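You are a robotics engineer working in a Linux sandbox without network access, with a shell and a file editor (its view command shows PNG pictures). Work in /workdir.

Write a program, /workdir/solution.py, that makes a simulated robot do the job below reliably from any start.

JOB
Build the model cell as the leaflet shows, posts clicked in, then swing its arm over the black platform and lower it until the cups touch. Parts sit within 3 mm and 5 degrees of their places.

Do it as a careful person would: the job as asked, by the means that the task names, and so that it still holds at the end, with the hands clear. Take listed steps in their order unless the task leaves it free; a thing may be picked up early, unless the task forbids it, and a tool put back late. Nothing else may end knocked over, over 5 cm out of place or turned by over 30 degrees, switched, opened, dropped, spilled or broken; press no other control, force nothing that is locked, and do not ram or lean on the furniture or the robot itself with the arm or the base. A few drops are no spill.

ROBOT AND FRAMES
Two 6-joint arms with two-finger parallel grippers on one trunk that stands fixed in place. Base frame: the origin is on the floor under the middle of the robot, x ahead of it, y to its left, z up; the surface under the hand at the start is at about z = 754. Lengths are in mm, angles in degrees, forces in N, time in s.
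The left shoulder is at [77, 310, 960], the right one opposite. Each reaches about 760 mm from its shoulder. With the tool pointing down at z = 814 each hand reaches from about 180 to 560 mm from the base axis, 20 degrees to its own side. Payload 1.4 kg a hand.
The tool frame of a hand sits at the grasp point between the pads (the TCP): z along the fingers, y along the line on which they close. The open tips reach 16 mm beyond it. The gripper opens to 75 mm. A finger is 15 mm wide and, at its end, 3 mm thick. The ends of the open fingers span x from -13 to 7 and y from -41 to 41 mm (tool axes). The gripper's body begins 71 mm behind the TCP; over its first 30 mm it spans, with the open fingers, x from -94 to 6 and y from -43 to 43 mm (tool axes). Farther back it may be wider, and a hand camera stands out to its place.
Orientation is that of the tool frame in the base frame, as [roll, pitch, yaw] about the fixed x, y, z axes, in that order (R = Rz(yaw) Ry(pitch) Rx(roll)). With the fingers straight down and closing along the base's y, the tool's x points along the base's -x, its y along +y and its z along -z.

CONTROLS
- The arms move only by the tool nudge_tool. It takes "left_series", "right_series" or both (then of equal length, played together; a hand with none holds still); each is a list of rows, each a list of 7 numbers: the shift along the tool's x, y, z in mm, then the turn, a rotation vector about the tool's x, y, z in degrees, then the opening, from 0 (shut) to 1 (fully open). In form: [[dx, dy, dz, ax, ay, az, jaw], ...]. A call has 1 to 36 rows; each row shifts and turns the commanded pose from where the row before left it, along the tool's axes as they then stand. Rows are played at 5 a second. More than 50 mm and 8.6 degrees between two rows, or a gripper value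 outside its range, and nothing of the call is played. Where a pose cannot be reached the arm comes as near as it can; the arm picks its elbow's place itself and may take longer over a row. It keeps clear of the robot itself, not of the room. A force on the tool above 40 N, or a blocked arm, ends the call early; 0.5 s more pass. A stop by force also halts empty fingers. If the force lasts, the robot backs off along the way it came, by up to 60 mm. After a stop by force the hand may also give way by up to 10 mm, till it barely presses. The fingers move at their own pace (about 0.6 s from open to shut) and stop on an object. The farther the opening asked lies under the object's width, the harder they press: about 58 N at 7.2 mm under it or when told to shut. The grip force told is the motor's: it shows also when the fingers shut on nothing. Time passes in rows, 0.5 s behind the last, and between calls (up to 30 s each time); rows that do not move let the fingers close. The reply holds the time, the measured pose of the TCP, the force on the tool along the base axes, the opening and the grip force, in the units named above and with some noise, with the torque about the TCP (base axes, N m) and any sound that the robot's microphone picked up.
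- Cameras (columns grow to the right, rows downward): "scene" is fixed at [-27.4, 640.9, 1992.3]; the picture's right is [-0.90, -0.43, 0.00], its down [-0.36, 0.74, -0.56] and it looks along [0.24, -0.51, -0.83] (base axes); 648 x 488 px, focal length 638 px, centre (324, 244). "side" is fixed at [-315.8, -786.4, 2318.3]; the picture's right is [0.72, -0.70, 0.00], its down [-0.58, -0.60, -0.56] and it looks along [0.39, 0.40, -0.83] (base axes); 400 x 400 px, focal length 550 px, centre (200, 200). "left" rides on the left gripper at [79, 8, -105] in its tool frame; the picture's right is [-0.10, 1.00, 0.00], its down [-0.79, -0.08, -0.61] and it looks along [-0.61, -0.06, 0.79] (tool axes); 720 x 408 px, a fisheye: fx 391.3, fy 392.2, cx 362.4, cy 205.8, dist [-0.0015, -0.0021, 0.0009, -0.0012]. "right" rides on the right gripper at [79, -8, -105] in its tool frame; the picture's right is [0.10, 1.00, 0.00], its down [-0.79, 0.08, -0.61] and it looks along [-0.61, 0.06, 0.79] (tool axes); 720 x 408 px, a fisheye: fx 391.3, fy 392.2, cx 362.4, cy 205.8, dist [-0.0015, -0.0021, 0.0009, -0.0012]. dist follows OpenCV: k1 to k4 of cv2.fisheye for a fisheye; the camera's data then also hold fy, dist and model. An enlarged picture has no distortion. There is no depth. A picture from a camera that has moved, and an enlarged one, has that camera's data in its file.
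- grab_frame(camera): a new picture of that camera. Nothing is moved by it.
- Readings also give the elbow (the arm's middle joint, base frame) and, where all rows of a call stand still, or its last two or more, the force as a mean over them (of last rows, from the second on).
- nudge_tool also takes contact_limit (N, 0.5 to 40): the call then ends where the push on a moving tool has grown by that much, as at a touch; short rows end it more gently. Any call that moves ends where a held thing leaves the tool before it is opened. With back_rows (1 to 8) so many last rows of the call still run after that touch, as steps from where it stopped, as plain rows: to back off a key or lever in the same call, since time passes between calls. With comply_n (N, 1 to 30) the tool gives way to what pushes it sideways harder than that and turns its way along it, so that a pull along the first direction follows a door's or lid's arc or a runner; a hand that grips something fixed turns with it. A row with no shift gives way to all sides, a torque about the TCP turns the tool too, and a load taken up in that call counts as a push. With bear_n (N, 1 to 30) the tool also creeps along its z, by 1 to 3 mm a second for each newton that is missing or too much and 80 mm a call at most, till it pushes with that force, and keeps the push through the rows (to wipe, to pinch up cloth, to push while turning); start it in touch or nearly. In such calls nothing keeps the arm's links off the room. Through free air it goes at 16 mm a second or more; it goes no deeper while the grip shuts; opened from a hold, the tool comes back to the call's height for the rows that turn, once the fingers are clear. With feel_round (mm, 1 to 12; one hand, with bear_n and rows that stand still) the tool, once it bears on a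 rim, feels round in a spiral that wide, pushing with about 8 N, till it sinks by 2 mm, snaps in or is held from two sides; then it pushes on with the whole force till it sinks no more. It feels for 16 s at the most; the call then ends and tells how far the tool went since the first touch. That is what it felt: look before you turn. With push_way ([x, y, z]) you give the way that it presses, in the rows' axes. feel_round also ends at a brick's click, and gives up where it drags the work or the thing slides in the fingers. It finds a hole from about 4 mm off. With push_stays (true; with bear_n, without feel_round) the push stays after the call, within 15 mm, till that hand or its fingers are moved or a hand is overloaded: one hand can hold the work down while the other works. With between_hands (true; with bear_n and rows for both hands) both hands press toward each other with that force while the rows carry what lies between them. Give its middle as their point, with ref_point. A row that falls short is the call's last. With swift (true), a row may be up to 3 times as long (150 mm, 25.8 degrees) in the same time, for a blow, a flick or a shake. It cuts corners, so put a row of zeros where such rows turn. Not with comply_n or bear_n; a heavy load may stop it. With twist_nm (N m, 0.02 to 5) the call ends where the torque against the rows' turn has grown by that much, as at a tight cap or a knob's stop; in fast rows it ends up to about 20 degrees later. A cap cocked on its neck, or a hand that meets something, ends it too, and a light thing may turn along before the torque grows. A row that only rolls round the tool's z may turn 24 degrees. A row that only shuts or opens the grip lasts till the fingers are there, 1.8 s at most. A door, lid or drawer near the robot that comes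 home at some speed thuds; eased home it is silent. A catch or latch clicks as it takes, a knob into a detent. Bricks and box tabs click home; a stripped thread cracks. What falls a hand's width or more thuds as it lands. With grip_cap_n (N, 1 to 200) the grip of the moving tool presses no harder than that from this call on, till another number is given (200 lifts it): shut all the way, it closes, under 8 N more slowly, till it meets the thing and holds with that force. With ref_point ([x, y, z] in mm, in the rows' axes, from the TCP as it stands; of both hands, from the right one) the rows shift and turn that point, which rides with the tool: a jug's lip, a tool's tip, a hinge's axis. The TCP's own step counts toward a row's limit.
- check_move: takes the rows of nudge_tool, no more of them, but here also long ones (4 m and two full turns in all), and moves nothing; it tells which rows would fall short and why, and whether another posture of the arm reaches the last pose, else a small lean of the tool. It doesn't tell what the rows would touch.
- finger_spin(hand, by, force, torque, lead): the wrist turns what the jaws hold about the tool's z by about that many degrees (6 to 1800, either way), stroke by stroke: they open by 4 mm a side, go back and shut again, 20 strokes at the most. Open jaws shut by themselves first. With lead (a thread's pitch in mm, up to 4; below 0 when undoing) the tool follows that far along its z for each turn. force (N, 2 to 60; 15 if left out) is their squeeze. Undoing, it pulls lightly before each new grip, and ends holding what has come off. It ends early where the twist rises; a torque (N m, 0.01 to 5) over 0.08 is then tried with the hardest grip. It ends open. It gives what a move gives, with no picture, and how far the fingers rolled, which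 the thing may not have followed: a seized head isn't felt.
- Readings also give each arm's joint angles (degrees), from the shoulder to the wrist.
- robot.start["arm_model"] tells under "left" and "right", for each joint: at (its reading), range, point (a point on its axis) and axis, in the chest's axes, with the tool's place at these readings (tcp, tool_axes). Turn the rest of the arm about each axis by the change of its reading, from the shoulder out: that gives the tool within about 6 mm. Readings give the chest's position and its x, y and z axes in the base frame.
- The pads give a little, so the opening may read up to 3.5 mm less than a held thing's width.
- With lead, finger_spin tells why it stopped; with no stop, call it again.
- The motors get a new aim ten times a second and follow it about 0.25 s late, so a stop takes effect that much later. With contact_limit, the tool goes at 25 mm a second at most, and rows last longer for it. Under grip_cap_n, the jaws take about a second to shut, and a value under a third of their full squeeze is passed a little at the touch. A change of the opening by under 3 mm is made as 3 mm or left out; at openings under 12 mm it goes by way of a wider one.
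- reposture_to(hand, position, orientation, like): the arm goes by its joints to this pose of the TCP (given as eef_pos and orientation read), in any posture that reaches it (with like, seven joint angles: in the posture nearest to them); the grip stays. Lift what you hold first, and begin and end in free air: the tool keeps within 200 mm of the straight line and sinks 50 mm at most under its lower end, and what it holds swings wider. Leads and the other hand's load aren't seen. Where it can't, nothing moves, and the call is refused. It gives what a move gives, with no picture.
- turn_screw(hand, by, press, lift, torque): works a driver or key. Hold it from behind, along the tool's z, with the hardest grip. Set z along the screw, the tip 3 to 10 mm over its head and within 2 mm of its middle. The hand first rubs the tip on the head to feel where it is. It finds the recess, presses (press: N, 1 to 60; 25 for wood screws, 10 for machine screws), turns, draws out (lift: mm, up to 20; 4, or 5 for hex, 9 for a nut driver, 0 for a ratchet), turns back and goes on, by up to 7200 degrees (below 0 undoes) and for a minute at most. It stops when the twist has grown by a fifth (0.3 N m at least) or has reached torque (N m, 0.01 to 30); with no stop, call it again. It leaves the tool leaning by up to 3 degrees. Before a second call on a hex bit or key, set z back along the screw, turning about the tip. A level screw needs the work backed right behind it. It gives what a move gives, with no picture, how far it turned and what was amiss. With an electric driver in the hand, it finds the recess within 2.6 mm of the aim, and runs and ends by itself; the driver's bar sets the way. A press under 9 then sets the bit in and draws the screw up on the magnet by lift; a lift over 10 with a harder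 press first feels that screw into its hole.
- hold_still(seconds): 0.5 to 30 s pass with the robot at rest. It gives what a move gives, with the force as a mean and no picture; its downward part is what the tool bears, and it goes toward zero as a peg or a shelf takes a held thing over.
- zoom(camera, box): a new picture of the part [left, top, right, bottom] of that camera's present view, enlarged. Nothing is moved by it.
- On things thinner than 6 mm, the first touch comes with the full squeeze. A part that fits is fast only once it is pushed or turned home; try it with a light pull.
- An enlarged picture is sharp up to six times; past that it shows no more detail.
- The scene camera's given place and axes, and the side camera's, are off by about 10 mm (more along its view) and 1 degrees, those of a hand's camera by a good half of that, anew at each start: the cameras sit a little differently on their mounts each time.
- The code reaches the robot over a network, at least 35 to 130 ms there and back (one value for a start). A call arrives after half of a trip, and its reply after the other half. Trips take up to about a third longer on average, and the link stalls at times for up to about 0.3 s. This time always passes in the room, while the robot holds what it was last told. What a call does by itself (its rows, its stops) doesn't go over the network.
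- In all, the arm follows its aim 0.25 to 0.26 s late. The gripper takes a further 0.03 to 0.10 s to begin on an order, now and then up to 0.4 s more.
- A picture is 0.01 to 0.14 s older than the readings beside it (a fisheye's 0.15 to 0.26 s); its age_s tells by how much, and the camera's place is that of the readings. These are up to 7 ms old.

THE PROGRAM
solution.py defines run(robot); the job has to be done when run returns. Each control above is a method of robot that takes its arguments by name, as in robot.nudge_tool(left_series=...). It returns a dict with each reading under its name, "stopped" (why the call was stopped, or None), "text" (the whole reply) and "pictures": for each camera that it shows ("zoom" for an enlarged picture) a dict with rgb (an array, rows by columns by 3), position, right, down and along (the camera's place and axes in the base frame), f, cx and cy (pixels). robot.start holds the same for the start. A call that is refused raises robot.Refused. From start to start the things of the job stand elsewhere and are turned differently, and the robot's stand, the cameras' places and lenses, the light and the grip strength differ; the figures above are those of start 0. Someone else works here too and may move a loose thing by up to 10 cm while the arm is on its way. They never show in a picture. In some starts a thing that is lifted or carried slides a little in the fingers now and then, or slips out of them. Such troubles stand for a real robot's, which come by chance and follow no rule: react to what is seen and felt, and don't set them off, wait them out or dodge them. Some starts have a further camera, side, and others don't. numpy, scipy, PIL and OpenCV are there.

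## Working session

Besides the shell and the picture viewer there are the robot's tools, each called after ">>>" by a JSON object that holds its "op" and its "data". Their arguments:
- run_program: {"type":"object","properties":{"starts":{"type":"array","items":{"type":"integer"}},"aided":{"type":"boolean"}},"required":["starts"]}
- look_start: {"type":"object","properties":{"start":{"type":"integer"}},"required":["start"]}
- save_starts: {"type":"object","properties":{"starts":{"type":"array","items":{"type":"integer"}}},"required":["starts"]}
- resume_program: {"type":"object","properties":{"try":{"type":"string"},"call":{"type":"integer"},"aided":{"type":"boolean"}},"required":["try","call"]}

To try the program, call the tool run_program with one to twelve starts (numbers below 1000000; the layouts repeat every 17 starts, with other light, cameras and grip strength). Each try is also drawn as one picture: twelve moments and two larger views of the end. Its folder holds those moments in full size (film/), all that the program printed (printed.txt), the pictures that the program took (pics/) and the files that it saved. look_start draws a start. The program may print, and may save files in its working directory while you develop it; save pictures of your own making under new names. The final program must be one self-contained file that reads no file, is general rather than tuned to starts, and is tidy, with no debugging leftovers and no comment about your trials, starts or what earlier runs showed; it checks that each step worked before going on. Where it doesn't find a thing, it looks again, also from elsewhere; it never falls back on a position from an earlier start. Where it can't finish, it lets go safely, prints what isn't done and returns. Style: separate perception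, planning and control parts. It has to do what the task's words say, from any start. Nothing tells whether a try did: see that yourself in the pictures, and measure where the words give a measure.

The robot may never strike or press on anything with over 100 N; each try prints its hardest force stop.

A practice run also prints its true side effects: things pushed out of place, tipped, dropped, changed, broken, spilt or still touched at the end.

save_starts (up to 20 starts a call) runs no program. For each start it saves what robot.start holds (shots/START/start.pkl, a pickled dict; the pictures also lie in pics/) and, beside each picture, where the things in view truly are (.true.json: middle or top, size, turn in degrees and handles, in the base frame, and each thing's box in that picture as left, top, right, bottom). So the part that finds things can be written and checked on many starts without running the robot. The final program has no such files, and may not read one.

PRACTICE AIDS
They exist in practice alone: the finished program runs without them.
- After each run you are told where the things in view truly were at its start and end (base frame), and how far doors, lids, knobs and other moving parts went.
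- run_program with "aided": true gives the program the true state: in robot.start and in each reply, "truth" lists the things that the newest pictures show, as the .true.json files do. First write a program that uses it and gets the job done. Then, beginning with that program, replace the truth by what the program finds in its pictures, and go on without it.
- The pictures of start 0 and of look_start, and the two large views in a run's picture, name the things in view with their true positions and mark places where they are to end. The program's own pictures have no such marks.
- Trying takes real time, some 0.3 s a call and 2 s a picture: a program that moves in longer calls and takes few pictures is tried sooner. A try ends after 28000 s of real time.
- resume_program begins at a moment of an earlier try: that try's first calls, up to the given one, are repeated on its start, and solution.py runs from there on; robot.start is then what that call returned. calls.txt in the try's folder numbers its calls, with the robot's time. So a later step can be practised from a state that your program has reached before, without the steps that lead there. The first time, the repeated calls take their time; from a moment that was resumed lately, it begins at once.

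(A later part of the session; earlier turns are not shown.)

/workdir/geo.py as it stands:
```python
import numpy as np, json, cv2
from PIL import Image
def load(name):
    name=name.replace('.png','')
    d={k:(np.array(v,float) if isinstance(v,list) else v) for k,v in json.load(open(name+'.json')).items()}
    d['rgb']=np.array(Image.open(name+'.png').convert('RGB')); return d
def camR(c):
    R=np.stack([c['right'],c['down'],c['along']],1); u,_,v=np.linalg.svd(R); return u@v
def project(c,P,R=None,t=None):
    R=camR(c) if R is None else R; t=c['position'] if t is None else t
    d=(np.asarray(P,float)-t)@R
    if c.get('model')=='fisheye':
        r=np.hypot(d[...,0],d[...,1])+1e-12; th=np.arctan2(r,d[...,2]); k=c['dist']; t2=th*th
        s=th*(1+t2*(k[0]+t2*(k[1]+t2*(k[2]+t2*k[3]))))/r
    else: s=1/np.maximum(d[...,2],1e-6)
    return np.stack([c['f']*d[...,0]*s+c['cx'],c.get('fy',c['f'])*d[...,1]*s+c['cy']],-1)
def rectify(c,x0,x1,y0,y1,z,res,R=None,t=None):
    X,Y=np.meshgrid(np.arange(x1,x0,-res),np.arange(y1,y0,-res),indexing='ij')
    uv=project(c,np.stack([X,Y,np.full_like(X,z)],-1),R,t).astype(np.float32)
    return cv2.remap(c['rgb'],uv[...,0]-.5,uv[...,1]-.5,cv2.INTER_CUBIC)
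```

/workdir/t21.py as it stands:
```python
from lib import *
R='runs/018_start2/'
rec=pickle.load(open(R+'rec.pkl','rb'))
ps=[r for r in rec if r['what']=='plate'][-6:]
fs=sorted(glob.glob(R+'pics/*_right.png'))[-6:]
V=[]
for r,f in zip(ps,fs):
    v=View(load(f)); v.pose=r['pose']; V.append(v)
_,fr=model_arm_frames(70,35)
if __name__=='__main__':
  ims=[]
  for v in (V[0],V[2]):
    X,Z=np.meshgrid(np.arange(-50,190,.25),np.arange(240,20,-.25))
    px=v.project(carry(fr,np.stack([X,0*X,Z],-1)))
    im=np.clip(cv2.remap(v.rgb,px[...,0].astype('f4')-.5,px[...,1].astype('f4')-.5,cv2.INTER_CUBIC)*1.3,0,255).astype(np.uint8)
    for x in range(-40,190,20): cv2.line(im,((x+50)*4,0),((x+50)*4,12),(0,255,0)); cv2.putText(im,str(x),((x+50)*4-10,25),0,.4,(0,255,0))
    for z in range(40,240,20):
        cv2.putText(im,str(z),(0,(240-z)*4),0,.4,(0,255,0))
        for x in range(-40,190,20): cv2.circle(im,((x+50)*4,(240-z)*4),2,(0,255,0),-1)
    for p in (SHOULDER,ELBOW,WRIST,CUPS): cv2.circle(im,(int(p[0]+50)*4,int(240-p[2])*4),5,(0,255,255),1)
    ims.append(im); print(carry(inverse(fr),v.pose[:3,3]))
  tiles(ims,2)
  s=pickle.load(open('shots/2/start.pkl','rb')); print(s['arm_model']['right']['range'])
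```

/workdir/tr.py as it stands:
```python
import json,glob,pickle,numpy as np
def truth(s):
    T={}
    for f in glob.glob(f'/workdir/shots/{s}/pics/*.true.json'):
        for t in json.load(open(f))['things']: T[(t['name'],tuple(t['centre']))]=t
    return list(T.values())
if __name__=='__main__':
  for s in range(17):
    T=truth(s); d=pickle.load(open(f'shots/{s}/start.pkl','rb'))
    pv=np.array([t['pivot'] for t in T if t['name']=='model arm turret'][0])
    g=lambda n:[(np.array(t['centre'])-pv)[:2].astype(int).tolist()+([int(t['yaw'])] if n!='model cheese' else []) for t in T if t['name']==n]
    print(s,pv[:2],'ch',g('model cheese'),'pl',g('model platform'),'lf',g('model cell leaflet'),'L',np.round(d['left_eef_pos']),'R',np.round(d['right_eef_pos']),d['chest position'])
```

```bash
cd /workdir && cat src/h_job.py src/z_dev.py
```

```text
# ---------------------------------------------------------------------------------------------
# The job
# ---------------------------------------------------------------------------------------------

PLATE_TOP = 754.0
LEANS = (0, 10, 20, 30, 40, -10, -20)
HOVER = 80.0

Plan = namedtuple("Plan", "score arm lean pick put")


class Slipped(Trouble):
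    """The part is no longer between the fingers."""


class Job:
    def __init__(self, robot):
        self.robot = robot
        self.bench = Bench()
        self.arms = []
        self.fixed = {}

    # Getting the bearings

    def find_cell(self):
        """Finds the plate, which defines the cell's frame, and places the fixed cameras by it."""
        views = {name: View(picture) for name, picture in self.robot.start["pictures"].items()}
        for view in views.values():
            view.pose = shifted(view.told_pose, -PLATE_TOP * UP)
        plates = spot_plate(list(views.values()), Floor((450, 0), 450, 650, 8), np.arange(0, 360, 4))
        if not plates:
            raise Trouble("the red plate is not in view")
        base = inverse(shifted(plates[0], PLATE_TOP * UP))
        obstacles = Obstacles(self.bench.solids())
        for name in views.keys() - {"left", "right"}:
            view = views[name]
            if locate_camera(view, base @ view.told_pose, np.diag(np.r_[[1.5 * DEG] * 3, [25] * 3] ** 2), obstacles):
                self.fixed[name] = view.pose
        for side in ("left", "right"):
            self.arms.append(Arm(self.robot, side, base, views[side]))
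            self.arms[-1].place_view(views[side], self.bench.solids())
        return [view for name, view in views.items() if name in self.fixed]

    def fixed_views(self):
        views = [View(self.robot.grab_frame(camera=name)["pictures"][name]) for name in self.fixed]
        for view, pose in zip(views, self.fixed.values()):
            view.pose = pose
        return views

    def planner(self, arm, width=None, load=None, but=None):
        """A planner for the arm among all that is known, except the thing that it is working on."""
        solids = self.bench.solids(but) + placed_at(arm.calibration.base @ arm.chest, STAND)
        solids += [solid for other in self.arms if other is not arm for solid in arm_solids(other.posture)]
        load = load or arm.load
        spheres = np.c_[carry(load.pose, load.kind.spheres[:, :3]), load.kind.spheres[:, 3]] if load else ()
        return Planner(arm.calibration, solids, max(arm.width, arm.opening) if width is None else width, spheres)

    def travel(self, arm, tool):
        planner = self.planner(arm)
        goal = planner.reach(tool)
        if goal is None:
            raise Trouble("a pose is out of reach")
        arm.follow(planner.route(arm.angles, goal))

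    def look(self, arm):
        return arm.look(self.bench.solids())

    def look_at(self, arm, point, turned=0, distance=300, margin=35):
        """Takes the hand to where it sees the point, about this far turned from the arm's line; None if it cannot."""
        planner = self.planner(arm)
        heading = heading_of(point - arm.foot) + turned
        options = sorted(product((0, 20, -20, 45, -45), (5, 20, -10, 35), (0, 50, -50, 100)),
                         key=lambda option: abs(option[0]) + abs(option[1] - 5) + abs(option[2]) / 3)
        for aside, lean, farther in options:
            tool = looking_at(point, heading + aside, lean, distance + farther)
            if (planner.room([tool]) or 0) > margin:
                self.travel(arm, tool)
                return self.look(arm)
        return None

    def park(self, arm):
        """Folds the arm back to its own side."""
        outward = np.sign(arm.chain.points[0, 1])
        place = arm.chain.points[0] + 270 * level(45 * outward) + vec(0, 0, 40)
        self.travel(arm, arm.calibration.base @ hand_pose(place, 35 * outward, 10))

    def get_bearings(self):
        """Calibrates both arms by looks at the plate, and takes stock of the table."""
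        views = self.find_cell()
        self.bench.take_stock(views)
        self.bench.fixtures = [leaflet_solid(pose) for pose in spot_leaflet(views, Floor((200, 0), 330, 600))]
        views = []
        for arm in reversed(self.arms):
            side = np.sign(arm.foot[1] - np.mean([other.foot[1] for other in self.arms]))
            for y, turned, distance in ((100, 0, 340), (120, 35, 280), (110, -35, 280), (250, -15 * side, 340)):
                views.append(self.look_at(arm, vec(-60, side * y, 0), turned, distance))
            if len(arm.calibration.sightings) < 3:
                raise Trouble(f"the {arm.side} hand's camera does not find the plate")
            self.park(arm)
        views = [view for view in views if view] + self.fixed_views()
        self.bench.things = []
        self.bench.take_stock(views)
        self.bench.fixtures = [leaflet_solid(pose) for pose in spot_leaflet(views, Floor((200, 0), 330, 600))]
        self.bench.fixtures += [placed_at(post.pose, [RACK])[0] for post in self.bench.loose(POST)]

    def search(self, kind):
        """The loose parts of a kind; where none is known, it looks again and then from elsewhere."""
        if not self.bench.loose(kind):
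            self.bench.take_stock(self.fixed_views())
        for turned, arm in product((0, 40), self.arms):
            if not self.bench.loose(kind):
                self.bench.mistaken.clear()
                self.make_way(arm)
            for bearing, distance in product((-70, -25, 20, 60), (280, 480)):
                if self.bench.loose(kind):
                    return self.bench.loose(kind)
                point = arm.foot * (1, 1, 0) + distance * level(-bearing * np.sign(arm.chain.points[0, 1]))
                view = self.look_at(arm, point, turned)
                self.bench.take_stock([view] if view else [])
        raise Trouble(f"no {kind.name} is to be seen")

    def make_way(self, arm):
        """Parks the other arm if it stands out over the cell."""
        for other in self.arms:
            if other is not arm and abs(carry(inverse(other.calibration.base), other.tool[:3, 3])[1]) < 400:
                self.park(other)

    # Picking

    def plan_transfer(self, thing, goal, approach):
        """Chooses the arm, the lean and the headings that leave the most room at both ends."""
        kind = thing.kind
        plans = []
        for arm, lean in product(self.arms, LEANS):
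            grip = grip_on(kind, lean)
            planner = self.planner(arm, kind.opening, but=thing)

            def best(pose, way, bonus):
                rated = []
                for heading in heading_of(pose[:, 0]) + np.arange(0, 360, kind.period):
                    turned = abs(wrap(heading - heading_of(pose[:3, 3] - arm.foot)))
                    part = upright(pose[:3, 3], heading)
                    room = planner.room(way(part @ grip)) if turned < 118 else None
                    if room is not None and room > 2:
                        rated.append((30 * np.log(min(room, 30)) - turned / 10 + bonus(part @ grip), part))
                return max(rated, key=lambda pair: pair[0], default=None)

            put = best(goal, lambda tool: [tool, shifted(tool, approach), shifted(tool, kind.lift * UP)],
                       lambda tool: 15 * (not planner.things.hide(goal[None, :3, 3], carry(tool, arm.calibration.mount[:3, 3]))[0]
                                          and kind is POST))
            pick = put and best(thing.pose, lambda tool: [tool, backed_off(tool, HOVER / 2), backed_off(tool, HOVER),
                                                          shifted(tool, kind.lift * UP)], lambda tool: 0)
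            if pick:
                plans.append(Plan(pick[0] + put[0] - abs(lean - 5) / 2, arm, lean, pick[1], put[1]))
        return max(plans, key=lambda plan: plan.score, default=None)

    def sight(self, arm, thing, wide):
        """Measures a part from the hand's camera; False if it is not there."""
        view = self.look(arm)
        kind = thing.kind
        obstacles = Obstacles(self.bench.solids(thing) + GROUND)
        guesses = [thing.pose] + (kind.spot([view], Floor(thing.place, 100, 100), 1) if wide else [])
        prior = spread(1e-3, 1e-3, 0.1 if kind is PLATFORM else 1e-3, 5, 5, 1)
        fits = [measure([view], kind, guess, prior, obstacles) for guess in guesses
                if norm(guess[:3, 3] - thing.place) < (20 if kind is POST else 45)]
        pose, fit = max(fits, key=lambda pair: pair[1].count)
        found = fit.share > 0.55 and fit.count > 25
        if found:
            thing.pose = pose
        if wide:
            self.bench.take_stock([view])
        return found and thing in self.bench.things

    def pick(self, thing, plan):
        """Takes a part from where it lies; False if it was not where it was thought to be."""
        arm, kind = plan.arm, thing.kind
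        grip = grip_on(kind, plan.lean)

        def grasp():
            turned = wrap(heading_of(thing.pose[:, 0]) - heading_of(plan.pick[:, 0]), 180) if kind is PLATFORM else 0
            return upright(thing.place, heading_of(plan.pick[:, 0]) + turned) @ grip

        self.make_way(arm)
        arm.opening = kind.opening
        self.travel(arm, backed_off(grasp(), HOVER))
        if not self.sight(arm, thing, wide=True):
            self.bench.mistaken.append(thing)
            self.bench.things = [other for other in self.bench.things if other is not thing]
            return False
        if (self.planner(arm, but=thing).room([grasp(), backed_off(grasp(), HOVER / 2)]) or 0) < 2:
            return False
        arm.move(backed_off(grasp(), HOVER), backed_off(grasp(), 42))
        before = thing.place
        if not self.sight(arm, thing, wide=False) or norm(thing.place - before) > 6:
            arm.move(backed_off(arm.tool, 40))
            return False
        arm.move(backed_off(grasp(), 25), backed_off(grasp(), 8), backed_off(grasp(), 3), grasp())
        arm.settle(grasp(), 1.5)
        arm.set_fingers(0)
        if abs(arm.width - kind.width + 1.5) > 5:
            self.let_go(arm, kind)
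            return False
        self.bench.things.remove(thing)
        gripped = inverse(arm.tool) @ grasp() @ inverse(grip)
        arm.load = Load(kind, gripped, gripped)
        arm.move(shifted(arm.tool, kind.lift * UP), step=10)
        return True

    def let_go(self, arm, kind):
        arm.set_fingers(min(arm.width + 8, kind.opening))
        arm.load = None
        arm.set_fingers(kind.opening)
        arm.move(shifted(arm.tool, kind.lift * UP))

    def fetch(self, kind, goal, approach):
        """Picks up a part of this kind for the goal, and returns the plan."""
        for _ in range(6):
            things = sorted(self.search(kind), key=lambda thing: norm(thing.place - goal[:3, 3]))
            for thing in things:
                plan = self.plan_transfer(thing, goal, approach)
                if plan:
                    break
            else:
                raise Trouble(f"no {kind.name} can be reached")
            if self.pick(thing, plan):
                return plan
        raise Trouble(f"no {kind.name} could be picked up")

    # Placing

    def see_load(self, arm):
        """Measures the held part in a new picture and returns its pose in the cell."""
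        load = arm.load
        view = self.look(arm)
        if load.kind is not PLATFORM:
            view.hidden[:] = 0
        tool = view.pose @ inverse(arm.calibration.mount)
        gripped = tool @ load.gripped
        prior = spread_about(load.kind.hold * gripped[:3, 2], gripped[:3, :3], *load.kind.play)
        pose, fit = measure([view], load.kind, gripped, prior, Obstacles(self.bench.solids() + GROUND),
                            [step_between(gripped, tool @ load.pose)])
        if fit.share < 0.3:
            raise Slipped(f"the {load.kind.name} is not in the hand")
        load.pose = inverse(tool) @ pose
        return pose

    def align(self, arm, goal, tolerance, rounds=5):
        """Brings the held part to a pose, by pictures; returns where it was last seen."""
        for left in range(rounds, -1, -1):
            seen = self.see_load(arm)
            miss = step_between(seen, goal)
            if not left or (norm(miss[3:] / tolerance) < 1 and norm(miss[:3]) < 1.2 * DEG):
                return seen
            tool = goal @ inverse(seen) @ arm.tool
            if norm(miss[3:]) > 5:
                arm.move(shifted(tool, -0.2 * miss[3:]), tool, step=6)
            arm.settle(tool, 0.8 * tolerance)

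    def stack_cheese(self, layer):
        goal = frame(DISC + (layer + 0.5) * CHEESE_HEIGHT * UP)
        plan = self.fetch(CHEESE, goal, 30 * UP)
        arm = plan.arm
        self.travel(arm, shifted(plan.put, 25 * UP) @ inverse(arm.load.pose))
        seen = self.align(arm, shifted(plan.put, 2.5 * UP), vec(0.8, 0.8, 2))
        self.let_go(arm, CHEESE)
        thing = Thing(CHEESE, upright(seen[:3, 3] * (1, 1, 0) + goal[2, 3] * UP), built=True)
        self.bench.things.append(thing)
        self.sight(arm, thing, wide=False)

    def sink(self, arm, goal, free):
        """Sets the held part down lightly, each time nearer its goal, until it is less than free mm above it."""
        seen, clear = self.see_load(arm), 0.0
        for _ in range(16):
            miss, aimed = step_between(seen, goal), arm.aimed
            low = nudged(seen, miss * (0.7, 0.7, 0.7, 0.55, 0.55, 0)) @ inverse(seen) @ aimed
            low[2, 3] = arm.tool[2, 3] + miss[5]
            down = [shifted(low, height * UP) for height in (11, 8, 5.5, 3.5, 1.5, 0)]
            rock = [shifted(low, 3.5 * level(heading)) for heading in (0, 180, 90, 270)]
            arm.move(shifted(aimed, clear * UP), *down, *rock, low)
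            seen, clear = self.see_load(arm), 7.0
            if seen[2, 3] - goal[2, 3] < free:
                return seen
        raise Trouble(f"the {arm.load.kind.name} does not go into its place")

    def press_home(self, arm, seated):
        """Pushes straight down, harder step by step; returns whether the part snapped in before it slid in the fingers."""
        for lead in range(20, 70, 8):
            arm.move(shifted(seated, -lead * UP), step=5)
            if arm.snapped or arm.tool[2, 3] < seated[2, 3] - 4:
                break
        snapped = arm.snapped
        arm.move(shifted(seated, (arm.tool[2, 3] - seated[2, 3]) * UP), step=10)
        return snapped

    def fit_post(self, hole):
        outward = unit(hole - DISC)
        approach = 30 * UP + 16 * outward
        plan = self.fetch(POST, frame(hole), approach)
        arm = plan.arm
        self.travel(arm, shifted(plan.put, approach) @ inverse(arm.load.pose))
        self.align(arm, shifted(plan.put, 17 * UP + 3.5 * outward), 3, rounds=1)
        seen = self.sink(arm, shifted(plan.put, 3 * UP), 4.5)
        if not self.press_home(arm, upright(seen[:3, 3] * (1, 1, 0) + 2 * UP, heading_of(seen[:, 0])) @ inverse(seen) @ arm.tool):
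            raise Trouble("a post does not click in")
        self.let_go(arm, POST)
        self.bench.things.append(Thing(POST, frame(hole), built=True))

    def seat_platform(self):
        goal = upright(NEST + PLATFORM_SIZE[2] / 2 * UP, NEST_HEADING + 90)
        plan = self.fetch(PLATFORM, goal, 30 * UP)
        arm = plan.arm
        self.travel(arm, shifted(plan.put, 30 * UP) @ inverse(arm.load.pose))
        self.align(arm, shifted(plan.put, 15 * UP), 2, rounds=2)
        seen = self.sink(arm, shifted(plan.put, -3 * UP), 5.5)
        arm.move(arm.tool)
        self.let_go(arm, PLATFORM)
        thing = Thing(PLATFORM, plan.put, built=True)
        self.bench.things.append(thing)
        self.sight(arm, thing, wide=False)


def run(robot):
    job = Job(robot)
    job.get_bearings()
    for layer in range(3):
        job.stack_cheese(layer)
    for hole in HOLES:
        job.fit_post(hole)
    job.seat_platform()
    for arm in job.arms:
        job.park(arm)


# ---- development hooks (not part of the final program) ----
import time as _time, traceback as _tb, pickle as _pk, os as _os
np.set_printoptions(precision=2, suppress=True, linewidth=220)
_out = open('out.txt', 'w', buffering=1); _t0 = _time.time(); _n = {'call': 0, 'fit': 0}; _rec = []
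def _log(*a): print('%6.1f c%d' % (_time.time() - _t0, _n['call']), *a, file=_out)
def _hl(T):
    return 'p%s h%.0f l%.0f' % (T[:3, 3].round(1), heading_of(np.cross(T[:3, 1], UP)), np.degrees(np.arctan2(T[:3, 2] @ unit(np.cross(T[:3, 1], UP)), -T[2, 2])))
class _Spy:
    def __init__(s, r): s._r = r; s.start = r.start
    def __getattr__(s, k):
        f = getattr(s._r, k)
        if k == 'Refused': return f
        def g(**kw):
            _snap(); _n['call'] += 1; r = f(**kw)
            for p in r.get('pictures', {}).values(): p['_call'] = _n['call']
            if r.get('truth'): _n['truth'] = r['truth']
            return r
        return g
def _wrap(owner, name, after):
    f = owner[name] if isinstance(owner, dict) else getattr(owner, name)
    def g(*a, **k):
        t = _time.time(); r = f(*a, **k); after(r, _time.time() - t, *a, **k); return r
    owner.__setitem__(name, g) if isinstance(owner, dict) else setattr(owner, name, g)
_vi = View.__init__
def _view_init(s, p): _vi(s, p); s.picture = p
View.__init__ = _view_init
def _after_play(r, t, arm, poses, rest=2, **o):
    e = step_between(arm.aim, arm.reading)
    extra = [l[:130] for l in arm.reply['text'].splitlines() if not l.startswith(('left_', 'right_', 'chest', 'time_s', 'left joints', 'right joints'))]
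    _log('   play', arm.side[0], len(poses), o or '', _hl(arm.tool), 'err', e[3:].round(1), 'r%.1f' % (norm(e[:3]) / DEG), 'F', arm.force.round(0), 'w', arm.width, *extra)
    _rec.append(dict(what='play', call=_n['call'], side=arm.side, aim=arm.aim, angles=arm.angles, reply={k: v for k, v in arm.reply.items() if k.startswith(arm.side)}))
_wrap(Arm, 'play', _after_play)
def _draw(view, edges, pose):
    im = np.ascontiguousarray(cv2.resize(view.picture['rgb'], None, fx=2, fy=2, interpolation=cv2.INTER_CUBIC)); tc = inverse(view.pose) @ pose
    for e in edges:
        l = carry(tc, e.points); px = view.pixels(l)
        for p in px[view.shows(px) & (l[:, 2] > 0)]: cv2.circle(im, tuple(np.round((p * 2 - .5) * 8).astype(int).tolist()), 8, (0, 255, 0), -1, cv2.LINE_AA, 3)
    return im
def _after_locate(r, t, view, expected, cov, obstacles):
    view.plate = plate_outline(view.pose[:3, 3], obstacles) if r else []
    d = (view.pose @ frame((0, 0, 130)))[:3, 3] - (expected @ frame((0, 0, 130)))[:3, 3]
    _log('  plate', 'sh %.2f n %d rot %s tcp %s' % (r.share, r.count, (r.x[:3] / DEG).round(2), d.round(1)) if r else None)
    _rec.append(dict(what='plate', call=_n['call'], pose=view.pose, expected=expected, cov=cov, obstacles=vars(obstacles)))
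_wrap(globals(), 'locate_camera', _after_locate)
def _after_measure(r, t, views, kind, guess, prior, obstacles, *a, **k):
    pose, fit = r; v = views[-1]
    _log('  measure', kind.name, pose[:3, 3].round(1), 'h%.1f' % heading_of(pose[:, 0]), 'tilt', (pose[:2, 2] / DEG).round(1), 'x', (fit.x[:3] / DEG).round(1), fit.x[3:].round(1), 'sh %.2f n %d' % (fit.share, fit.count))
    _rec.append(dict(what='measure', call=_n['call'], kind=kind.name, pose=v.pose, guess=guess, result=pose, prior=prior, obstacles=vars(obstacles), hidden=np.packbits(v.hidden)))
    eye = carry(inverse(pose), v.pose[:3, 3])
    edges = [e._replace(points=carry(pose, e.points)) for e in kind.outline(eye)] + getattr(v, 'plate', [])
    cv2.imwrite('fit_%03d.jpg' % _n['call'], _draw(v, edges, np.eye(4))[..., ::-1], [1, 80])
_wrap(globals(), 'measure', _after_measure)
_wrap(Planner, 'route', lambda r, t, s, a, b: _log('  route', len(r), 'clear %.0f..%.0f' % (s.clearance(a), s.clearance(b)), 'q', (b / DEG).round(), 't%.1f' % t))
_wrap(Job, 'plan_transfer', lambda r, t, s, th, *a: _log(' plan', th.kind.name, th.place.round(), r and (round(r.score), r.arm.side, r.lean, round(heading_of(r.pick[:, 0])), round(heading_of(r.put[:, 0]))), 't%.1f' % t))
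_wrap(Bench, 'take_stock', lambda r, t, s, v: _log(' stock', [(x.kind.name[:2], *x.place[:2].round().tolist()) for x in s.things if not x.built], 't%.1f' % t))
_ti = Trouble.__init__
def _trouble(s, *a): _ti(s, *a); _log('TROUBLE', type(s).__name__, *a)
Trouble.__init__ = _trouble
_states = {}
def _plain(o):
    if isinstance(o, _Spy): return ('robot',)
    if isinstance(o, Kind): return ('kind', o.name)
    if isinstance(o, tuple) and hasattr(o, '_fields'): return ('nt', type(o).__name__, [_plain(x) for x in o])
    if isinstance(o, Arm) and _n.get('in_arms'): return ('arm', o.side)
    if type(o).__name__ in ('Job', 'Arm', 'Chain', 'Calibration', 'Bench', 'Thing', 'Load'):
        return ('obj', type(o).__name__, {k: _plain({a: b for a, b in v.items() if a != 'pictures'} if k == 'reply' else v) for k, v in vars(o).items()})
    if isinstance(o, (list, tuple)): return (type(o).__name__, [_plain(x) for x in o])
    if isinstance(o, dict): return ('dict', {k: _plain(v) for k, v in o.items()})
    return ('raw', o.copy() if isinstance(o, np.ndarray) else o)
def _alive(p, robot):
    t = p[0]
    if t == 'robot': return robot
    if t == 'kind': return globals()[p[1].upper()]
    if t == 'nt': return globals()[p[1]](*[_alive(x, robot) for x in p[2]])
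    if t == 'obj':
        o = object.__new__(globals()[p[1]]); vars(o).update({k: _alive(v, robot) for k, v in p[2].items()}); return o
    if t in ('list', 'tuple'): return {'list': list, 'tuple': tuple}[t](_alive(x, robot) for x in p[1])
    if t == 'dict': return {k: _alive(v, robot) for k, v in p[1].items()}
    return p[1]
_wrap(Job, '__init__', lambda r, t, s, robot: _n.__setitem__('job', s))
def _snap(*a, **k): _states[_n['call']] = _pk.dumps(_plain(_n['job']))
_run = run
def run(robot):
    robot = _Spy(robot)
    try:
        if '_STATE' in globals():
            _n['call'] = _CALL; _n['job'] = _alive(_pk.loads(_STATE), robot); experiment(_n['job'])
        elif 'experiment' in globals(): experiment(Job(robot))
        else: _run(robot)
    except Exception: _log(_tb.format_exc()); print(_tb.format_exc()[-400:])
    _snap(); _log('end'); _pk.dump(_rec, open('rec.pkl', 'wb')); _pk.dump(_states, open('states.pkl', 'wb'))
```

```bash
cd /workdir && cat lib.py && cat t22.py && python3 tr.py | head -60 && ls runs && cat e5.py
```

```text
import glob,pickle,json
exec(''.join(open(f).read() for f in sorted(glob.glob('/workdir/src/[a-y]_*.py'))))
from geo import load
from PIL import Image
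np.set_printoptions(precision=2,suppress=True,linewidth=200)
def overlay(view,edges,to_camera,reach=3,scale=2,im=None):
    if im is None:
        im=cv2.resize(np.clip(view.rgb*(1-.3*(view.hidden[...,None]>0)),0,255).astype(np.uint8),None,fx=scale,fy=scale,interpolation=cv2.INTER_CUBIC)
    for e in edges:
        l=carry(to_camera,e.points); px=view.pixels(l)
        for p in px[view.shows(px)&(l[:,2]>0)]: cv2.circle(im,tuple(np.round((p*scale-.5)*8).astype(int).tolist()),8,(0,255,0),-1,cv2.LINE_AA,3)
        P,q,n,_=match_edge(view,e,to_camera,reach)
        d=np.linalg.norm(view.pixels(carry(to_camera,P))-q,axis=1)
        for p,dd in zip(q,d): cv2.circle(im,tuple(np.round((p*scale-.5)*8).astype(int).tolist()),8,(0,255,255) if dd<.6 else (255,0,255),-1,cv2.LINE_AA,3)
    return im
def tiles(ims,cols,out='v/a.png',scale=1):
    h=max(i.shape[0] for i in ims);w=max(i.shape[1] for i in ims);W=np.zeros((h*((len(ims)+cols-1)//cols),w*cols,3),np.uint8)
    for k,i in enumerate(ims): W[k//cols*h:k//cols*h+i.shape[0],k%cols*w:k%cols*w+i.shape[1]]=i
    Image.fromarray(cv2.resize(W,None,fx=scale,fy=scale,interpolation=cv2.INTER_AREA)).save(out)
from t21 import *
from scipy.spatial import cKDTree
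def cone(a,b,ra,rb):
    p=rod(a,b,1).pose; h=norm(b-a)/2
    return carry(p,np.vstack([ring(ra,-h,36),ring(rb,h,36)]))
def grey_inside(inner,outer):
    return ramp(inner.golden,-0.08,-0.14)*(1-inner.red)*ramp(inner.light,0.2,0.3)*ramp(inner.light,1.5,1.2)
def red_cup(inner,outer): return inner.red*(1-outer.red)
Y=vec(0,1,0)
def bodies(s):
    E=vec(s[0],0,s[1]);W=vec(s[2],0,s[3]); f=unit(W-E);u=unit(E-SHOULDER); d=vec(np.sin(35*DEG),0,-np.cos(35*DEG)); C=vec(s[10],0,s[11])
    return [cone(SHOULDER,E,s[4],s[5]),cone(E,W,s[6],s[7]),cone(W-s[9]*Y,W+s[9]*Y,s[8],s[8])]+[cone(C+k*s[12]*Y-s[14]*d,C+k*s[12]*Y,s[13],s[13]) for k in (-1,1)]
def outline(s,eye,sp=1.5,cut=True):
    B=bodies(s); E=vec(s[0],0,s[1]);W=vec(s[2],0,s[3])
    es=[silhouette([b],c,eye,sp)[0] for b,c in zip(B,[grey_inside]*3+[red_cup]*2)]
    if cut:
        es[0]=part_of(es[0],abs(es[0].points[:,2]-130)<35); es[1]=part_of(es[1],abs(es[1].points[:,0]-70)<30)
        es[2]=part_of(es[2],es[2].points[:,0]>118)
    return es
s0=np.array([4,194,121,150,13,13,13.5,8.5,12.5,11,152,104,19,7,4.]);s=s0.copy()
for v in V:
    v.hidden[:]=0; hide_hand(v,frame((79,-8,-105),np.array([[.1,1,0],[-.79,.08,-.61],[-.61,.06,.79]]).T),75)
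for reach in (8,5,3,3):
    T=[inverse(v.pose)@fr for v in V]
    obs=[[match_edge(v,e,tc,reach)[1:3] for e in outline(s,inverse(tc)[:3,3])] for v,tc in zip(V,T)]
    def res(s):
        out=[(s-s0)/2]
        for v,tc,o in zip(V,T,obs):
            for e,(q,n) in zip(outline(s,inverse(tc)[:3,3],.3,False),o):
                if len(q):
                    px=v.pixels(carry(tc,e.points)); i=cKDTree(px).query(q)[1]; out.append(np.sum((px[i]-q)*n,1)/0.5)
        return np.concatenate(out)
    for it in range(3):
        r=res(s);J=np.stack([(res(s+d)-res(s-d))/.4 for d in np.eye(len(s))*.2],1); w=1/(1+(r/reach*2)**2); w[:len(s)]=1
        s=s-np.linalg.solve(J.T@(J*w[:,None])+0.5*np.eye(len(s)),J.T@(w*r))
    print(s,len(r),np.median(abs(r))/2)
tiles([overlay(v,outline(s,inverse(tc)[:3,3]),tc)[0:560,400:1100] for v,tc in zip(V,T)],3,scale=.92)
0 [ 395. -175.] ch [[-200, -61], [-118, 444], [-51, 258]] pl [[-14, -290, -178]] lf [[312, -100, -93]] L [ 272.  447. 1008.] R [ 308. -126.  968.] [0.0, -0.0, 960.0]
1 [445. -75.] ch [[-96, 326], [119, 222], [130, 370]] pl [[-67, -295, -37]] lf [[204, -116, -84]] L [252. 475. 967.] R [ 309. -124. 1005.] [0.1, -0.0, 960.1]
2 [ 445. -125.] ch [[126, 271], [-119, 337], [-209, 390]] pl [[-146, -340, -131]] lf [[264, -3, -103]] L [265. 459. 966.] R [ 349. -188.  968.] [0.1, -0.0, 960.1]
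3 [ 445. -175.] ch [[-29, 251], [93, 465], [-69, 490]] pl [[-171, -283, -31]] lf [[222, 1, -98]] L [ 270.  454. 1004.] R [ 336. -206.  968.] [-0.1, -0.1, 960.0]
4 [ 395. -175.] ch [[171, 381], [-46, 418], [-169, 284]] pl [[-37, -316, 65]] lf [[187, -104, -92]] L [278. 445. 966.] R [ 348. -186.  968.] [-0.2, 0.1, 960.0]
5 [445. -75.] ch [[-165, 475], [152, 415], [-205, 182]] pl [[-126, -324, -114]] lf [] L [240. 486. 992.] R [259. -84. 990.] [-0.1, 0.1, 959.9]
6 [445. -25.] ch [[115, 181], [-68, 329], [-73, 223]] pl [[-138, -268, -131]] lf [] L [ 216.  506. 1025.] R [269. -42. 968.] [-0.0, 0.1, 959.9]
7 [495. -75.] ch [[-104, 335], [-200, 154], [-172, 457]] pl [[87, -283, 32]] lf [] L [257. 470. 967.] R [ 256.  -92. 1007.] [-0.1, 0.2, 959.9]
8 [495. -25.] ch [[-160, 297], [-36, 340], [145, 255]] pl [[-33, -331, 40]] lf [[250, -152, -74]] L [228. 501. 992.] R [318. -98. 968.] [-0.1, 0.1, 960.0]
9 [ 445. -125.] ch [[123, 356], [-50, 292], [-149, 235]] pl [[-87, -284, 46]] lf [[288, 25, -87]] L [264. 460. 967.] R [ 310. -122.  993.] [-0.0, -0.0, 959.9]
10 [ 445. -125.] ch [[-71, 244], [-166, 308], [-220, 187]] pl [[-135, -358, -175]] lf [] L [271. 456. 966.] R [ 306. -130. 1013.] [0.0, -0.2, 960.0]
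11 [495. -25.] ch [[-205, 59], [-96, 384], [149, 305]] pl [[-112, -292, 34]] lf [] L [219. 508. 968.] R [272. -30. 967.] [-0.0, -0.1, 960.1]
12 [395. -75.] ch [[21, 448], [-82, 246], [105, 116]] pl [[-13, -305, 140]] lf [[296, -15, -79]] L [ 249.  479. 1015.] R [ 313. -116.  968.] [0.1, 0.1, 960.1]
13 [ 395. -175.] ch [[-79, 255], [-45, 444], [166, 294]] pl [[4, -341, -145]] lf [[251, -99, -76]] L [278. 446. 966.] R [ 347. -190.  968.] [0.0, 0.1, 960.1]
14 [445.  25.] ch [[-203, 171], [142, 402], [-88, 386]] pl [[-108, -304, -87]] lf [] L [ 199.  526. 1033.] R [ 270.  -45. 1006.] [-0.1, -0.1, 960.0]
15 [ 445. -175.] ch [[-191, 307], [108, 216], [-6, 483]] pl [[1, -326, -117]] lf [[257, 73, -90]] L [286. 427. 966.] R [ 362. -284.  967.] [0.1, -0.0, 960.2]
16 [ 445. -175.] ch [[48, 462], [-138, 296], [-135, 411]] pl [[-69, -317, 175]] lf [[215, -44, -102]] L [283. 432. 966.] R [ 287. -169. 1018.] [0.2, 0.1, 960.0]
002_start0
003_start8
003_start9
004_start1
005_start7
005_start8
006_start1
006_start14
006_start14b
006_start1b
006_start9
006_start9b
007_start10
008_start1
009_start1
009_start9
010_start1
011_start1
012_start1
013_start1
014_start1
015_start1
016_start0
016_start1
017_start2
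018_start2

def experiment(job):
    job.get_bearings()
    arm = job.arms[1]
    _, fr = model_arm_frames(70, 35)
    for p, heading, lean, dist in (((90, 0, 150), 20, 10, 240), ((90, 0, 150), 60, 10, 240), ((100, 0, 150), 100, 15, 220), ((93, 0, 160), 122, 15, 200),
                                ((110, 0, 130), 32, 40, 230), ((60, 0, 130), 32, 35, 300), ((130, 0, 120), 80, 40, 200), ((60, 0, 150), -10, 25, 280), ((60,0,170), 32, -15, 230)):
        tool = looking_at(carry(fr, p), heading, lean, dist)
        room = job.planner(arm).room([tool]); _log('room', room)
        if room and room > 20:
            job.travel(arm, tool); job.look(arm)
```

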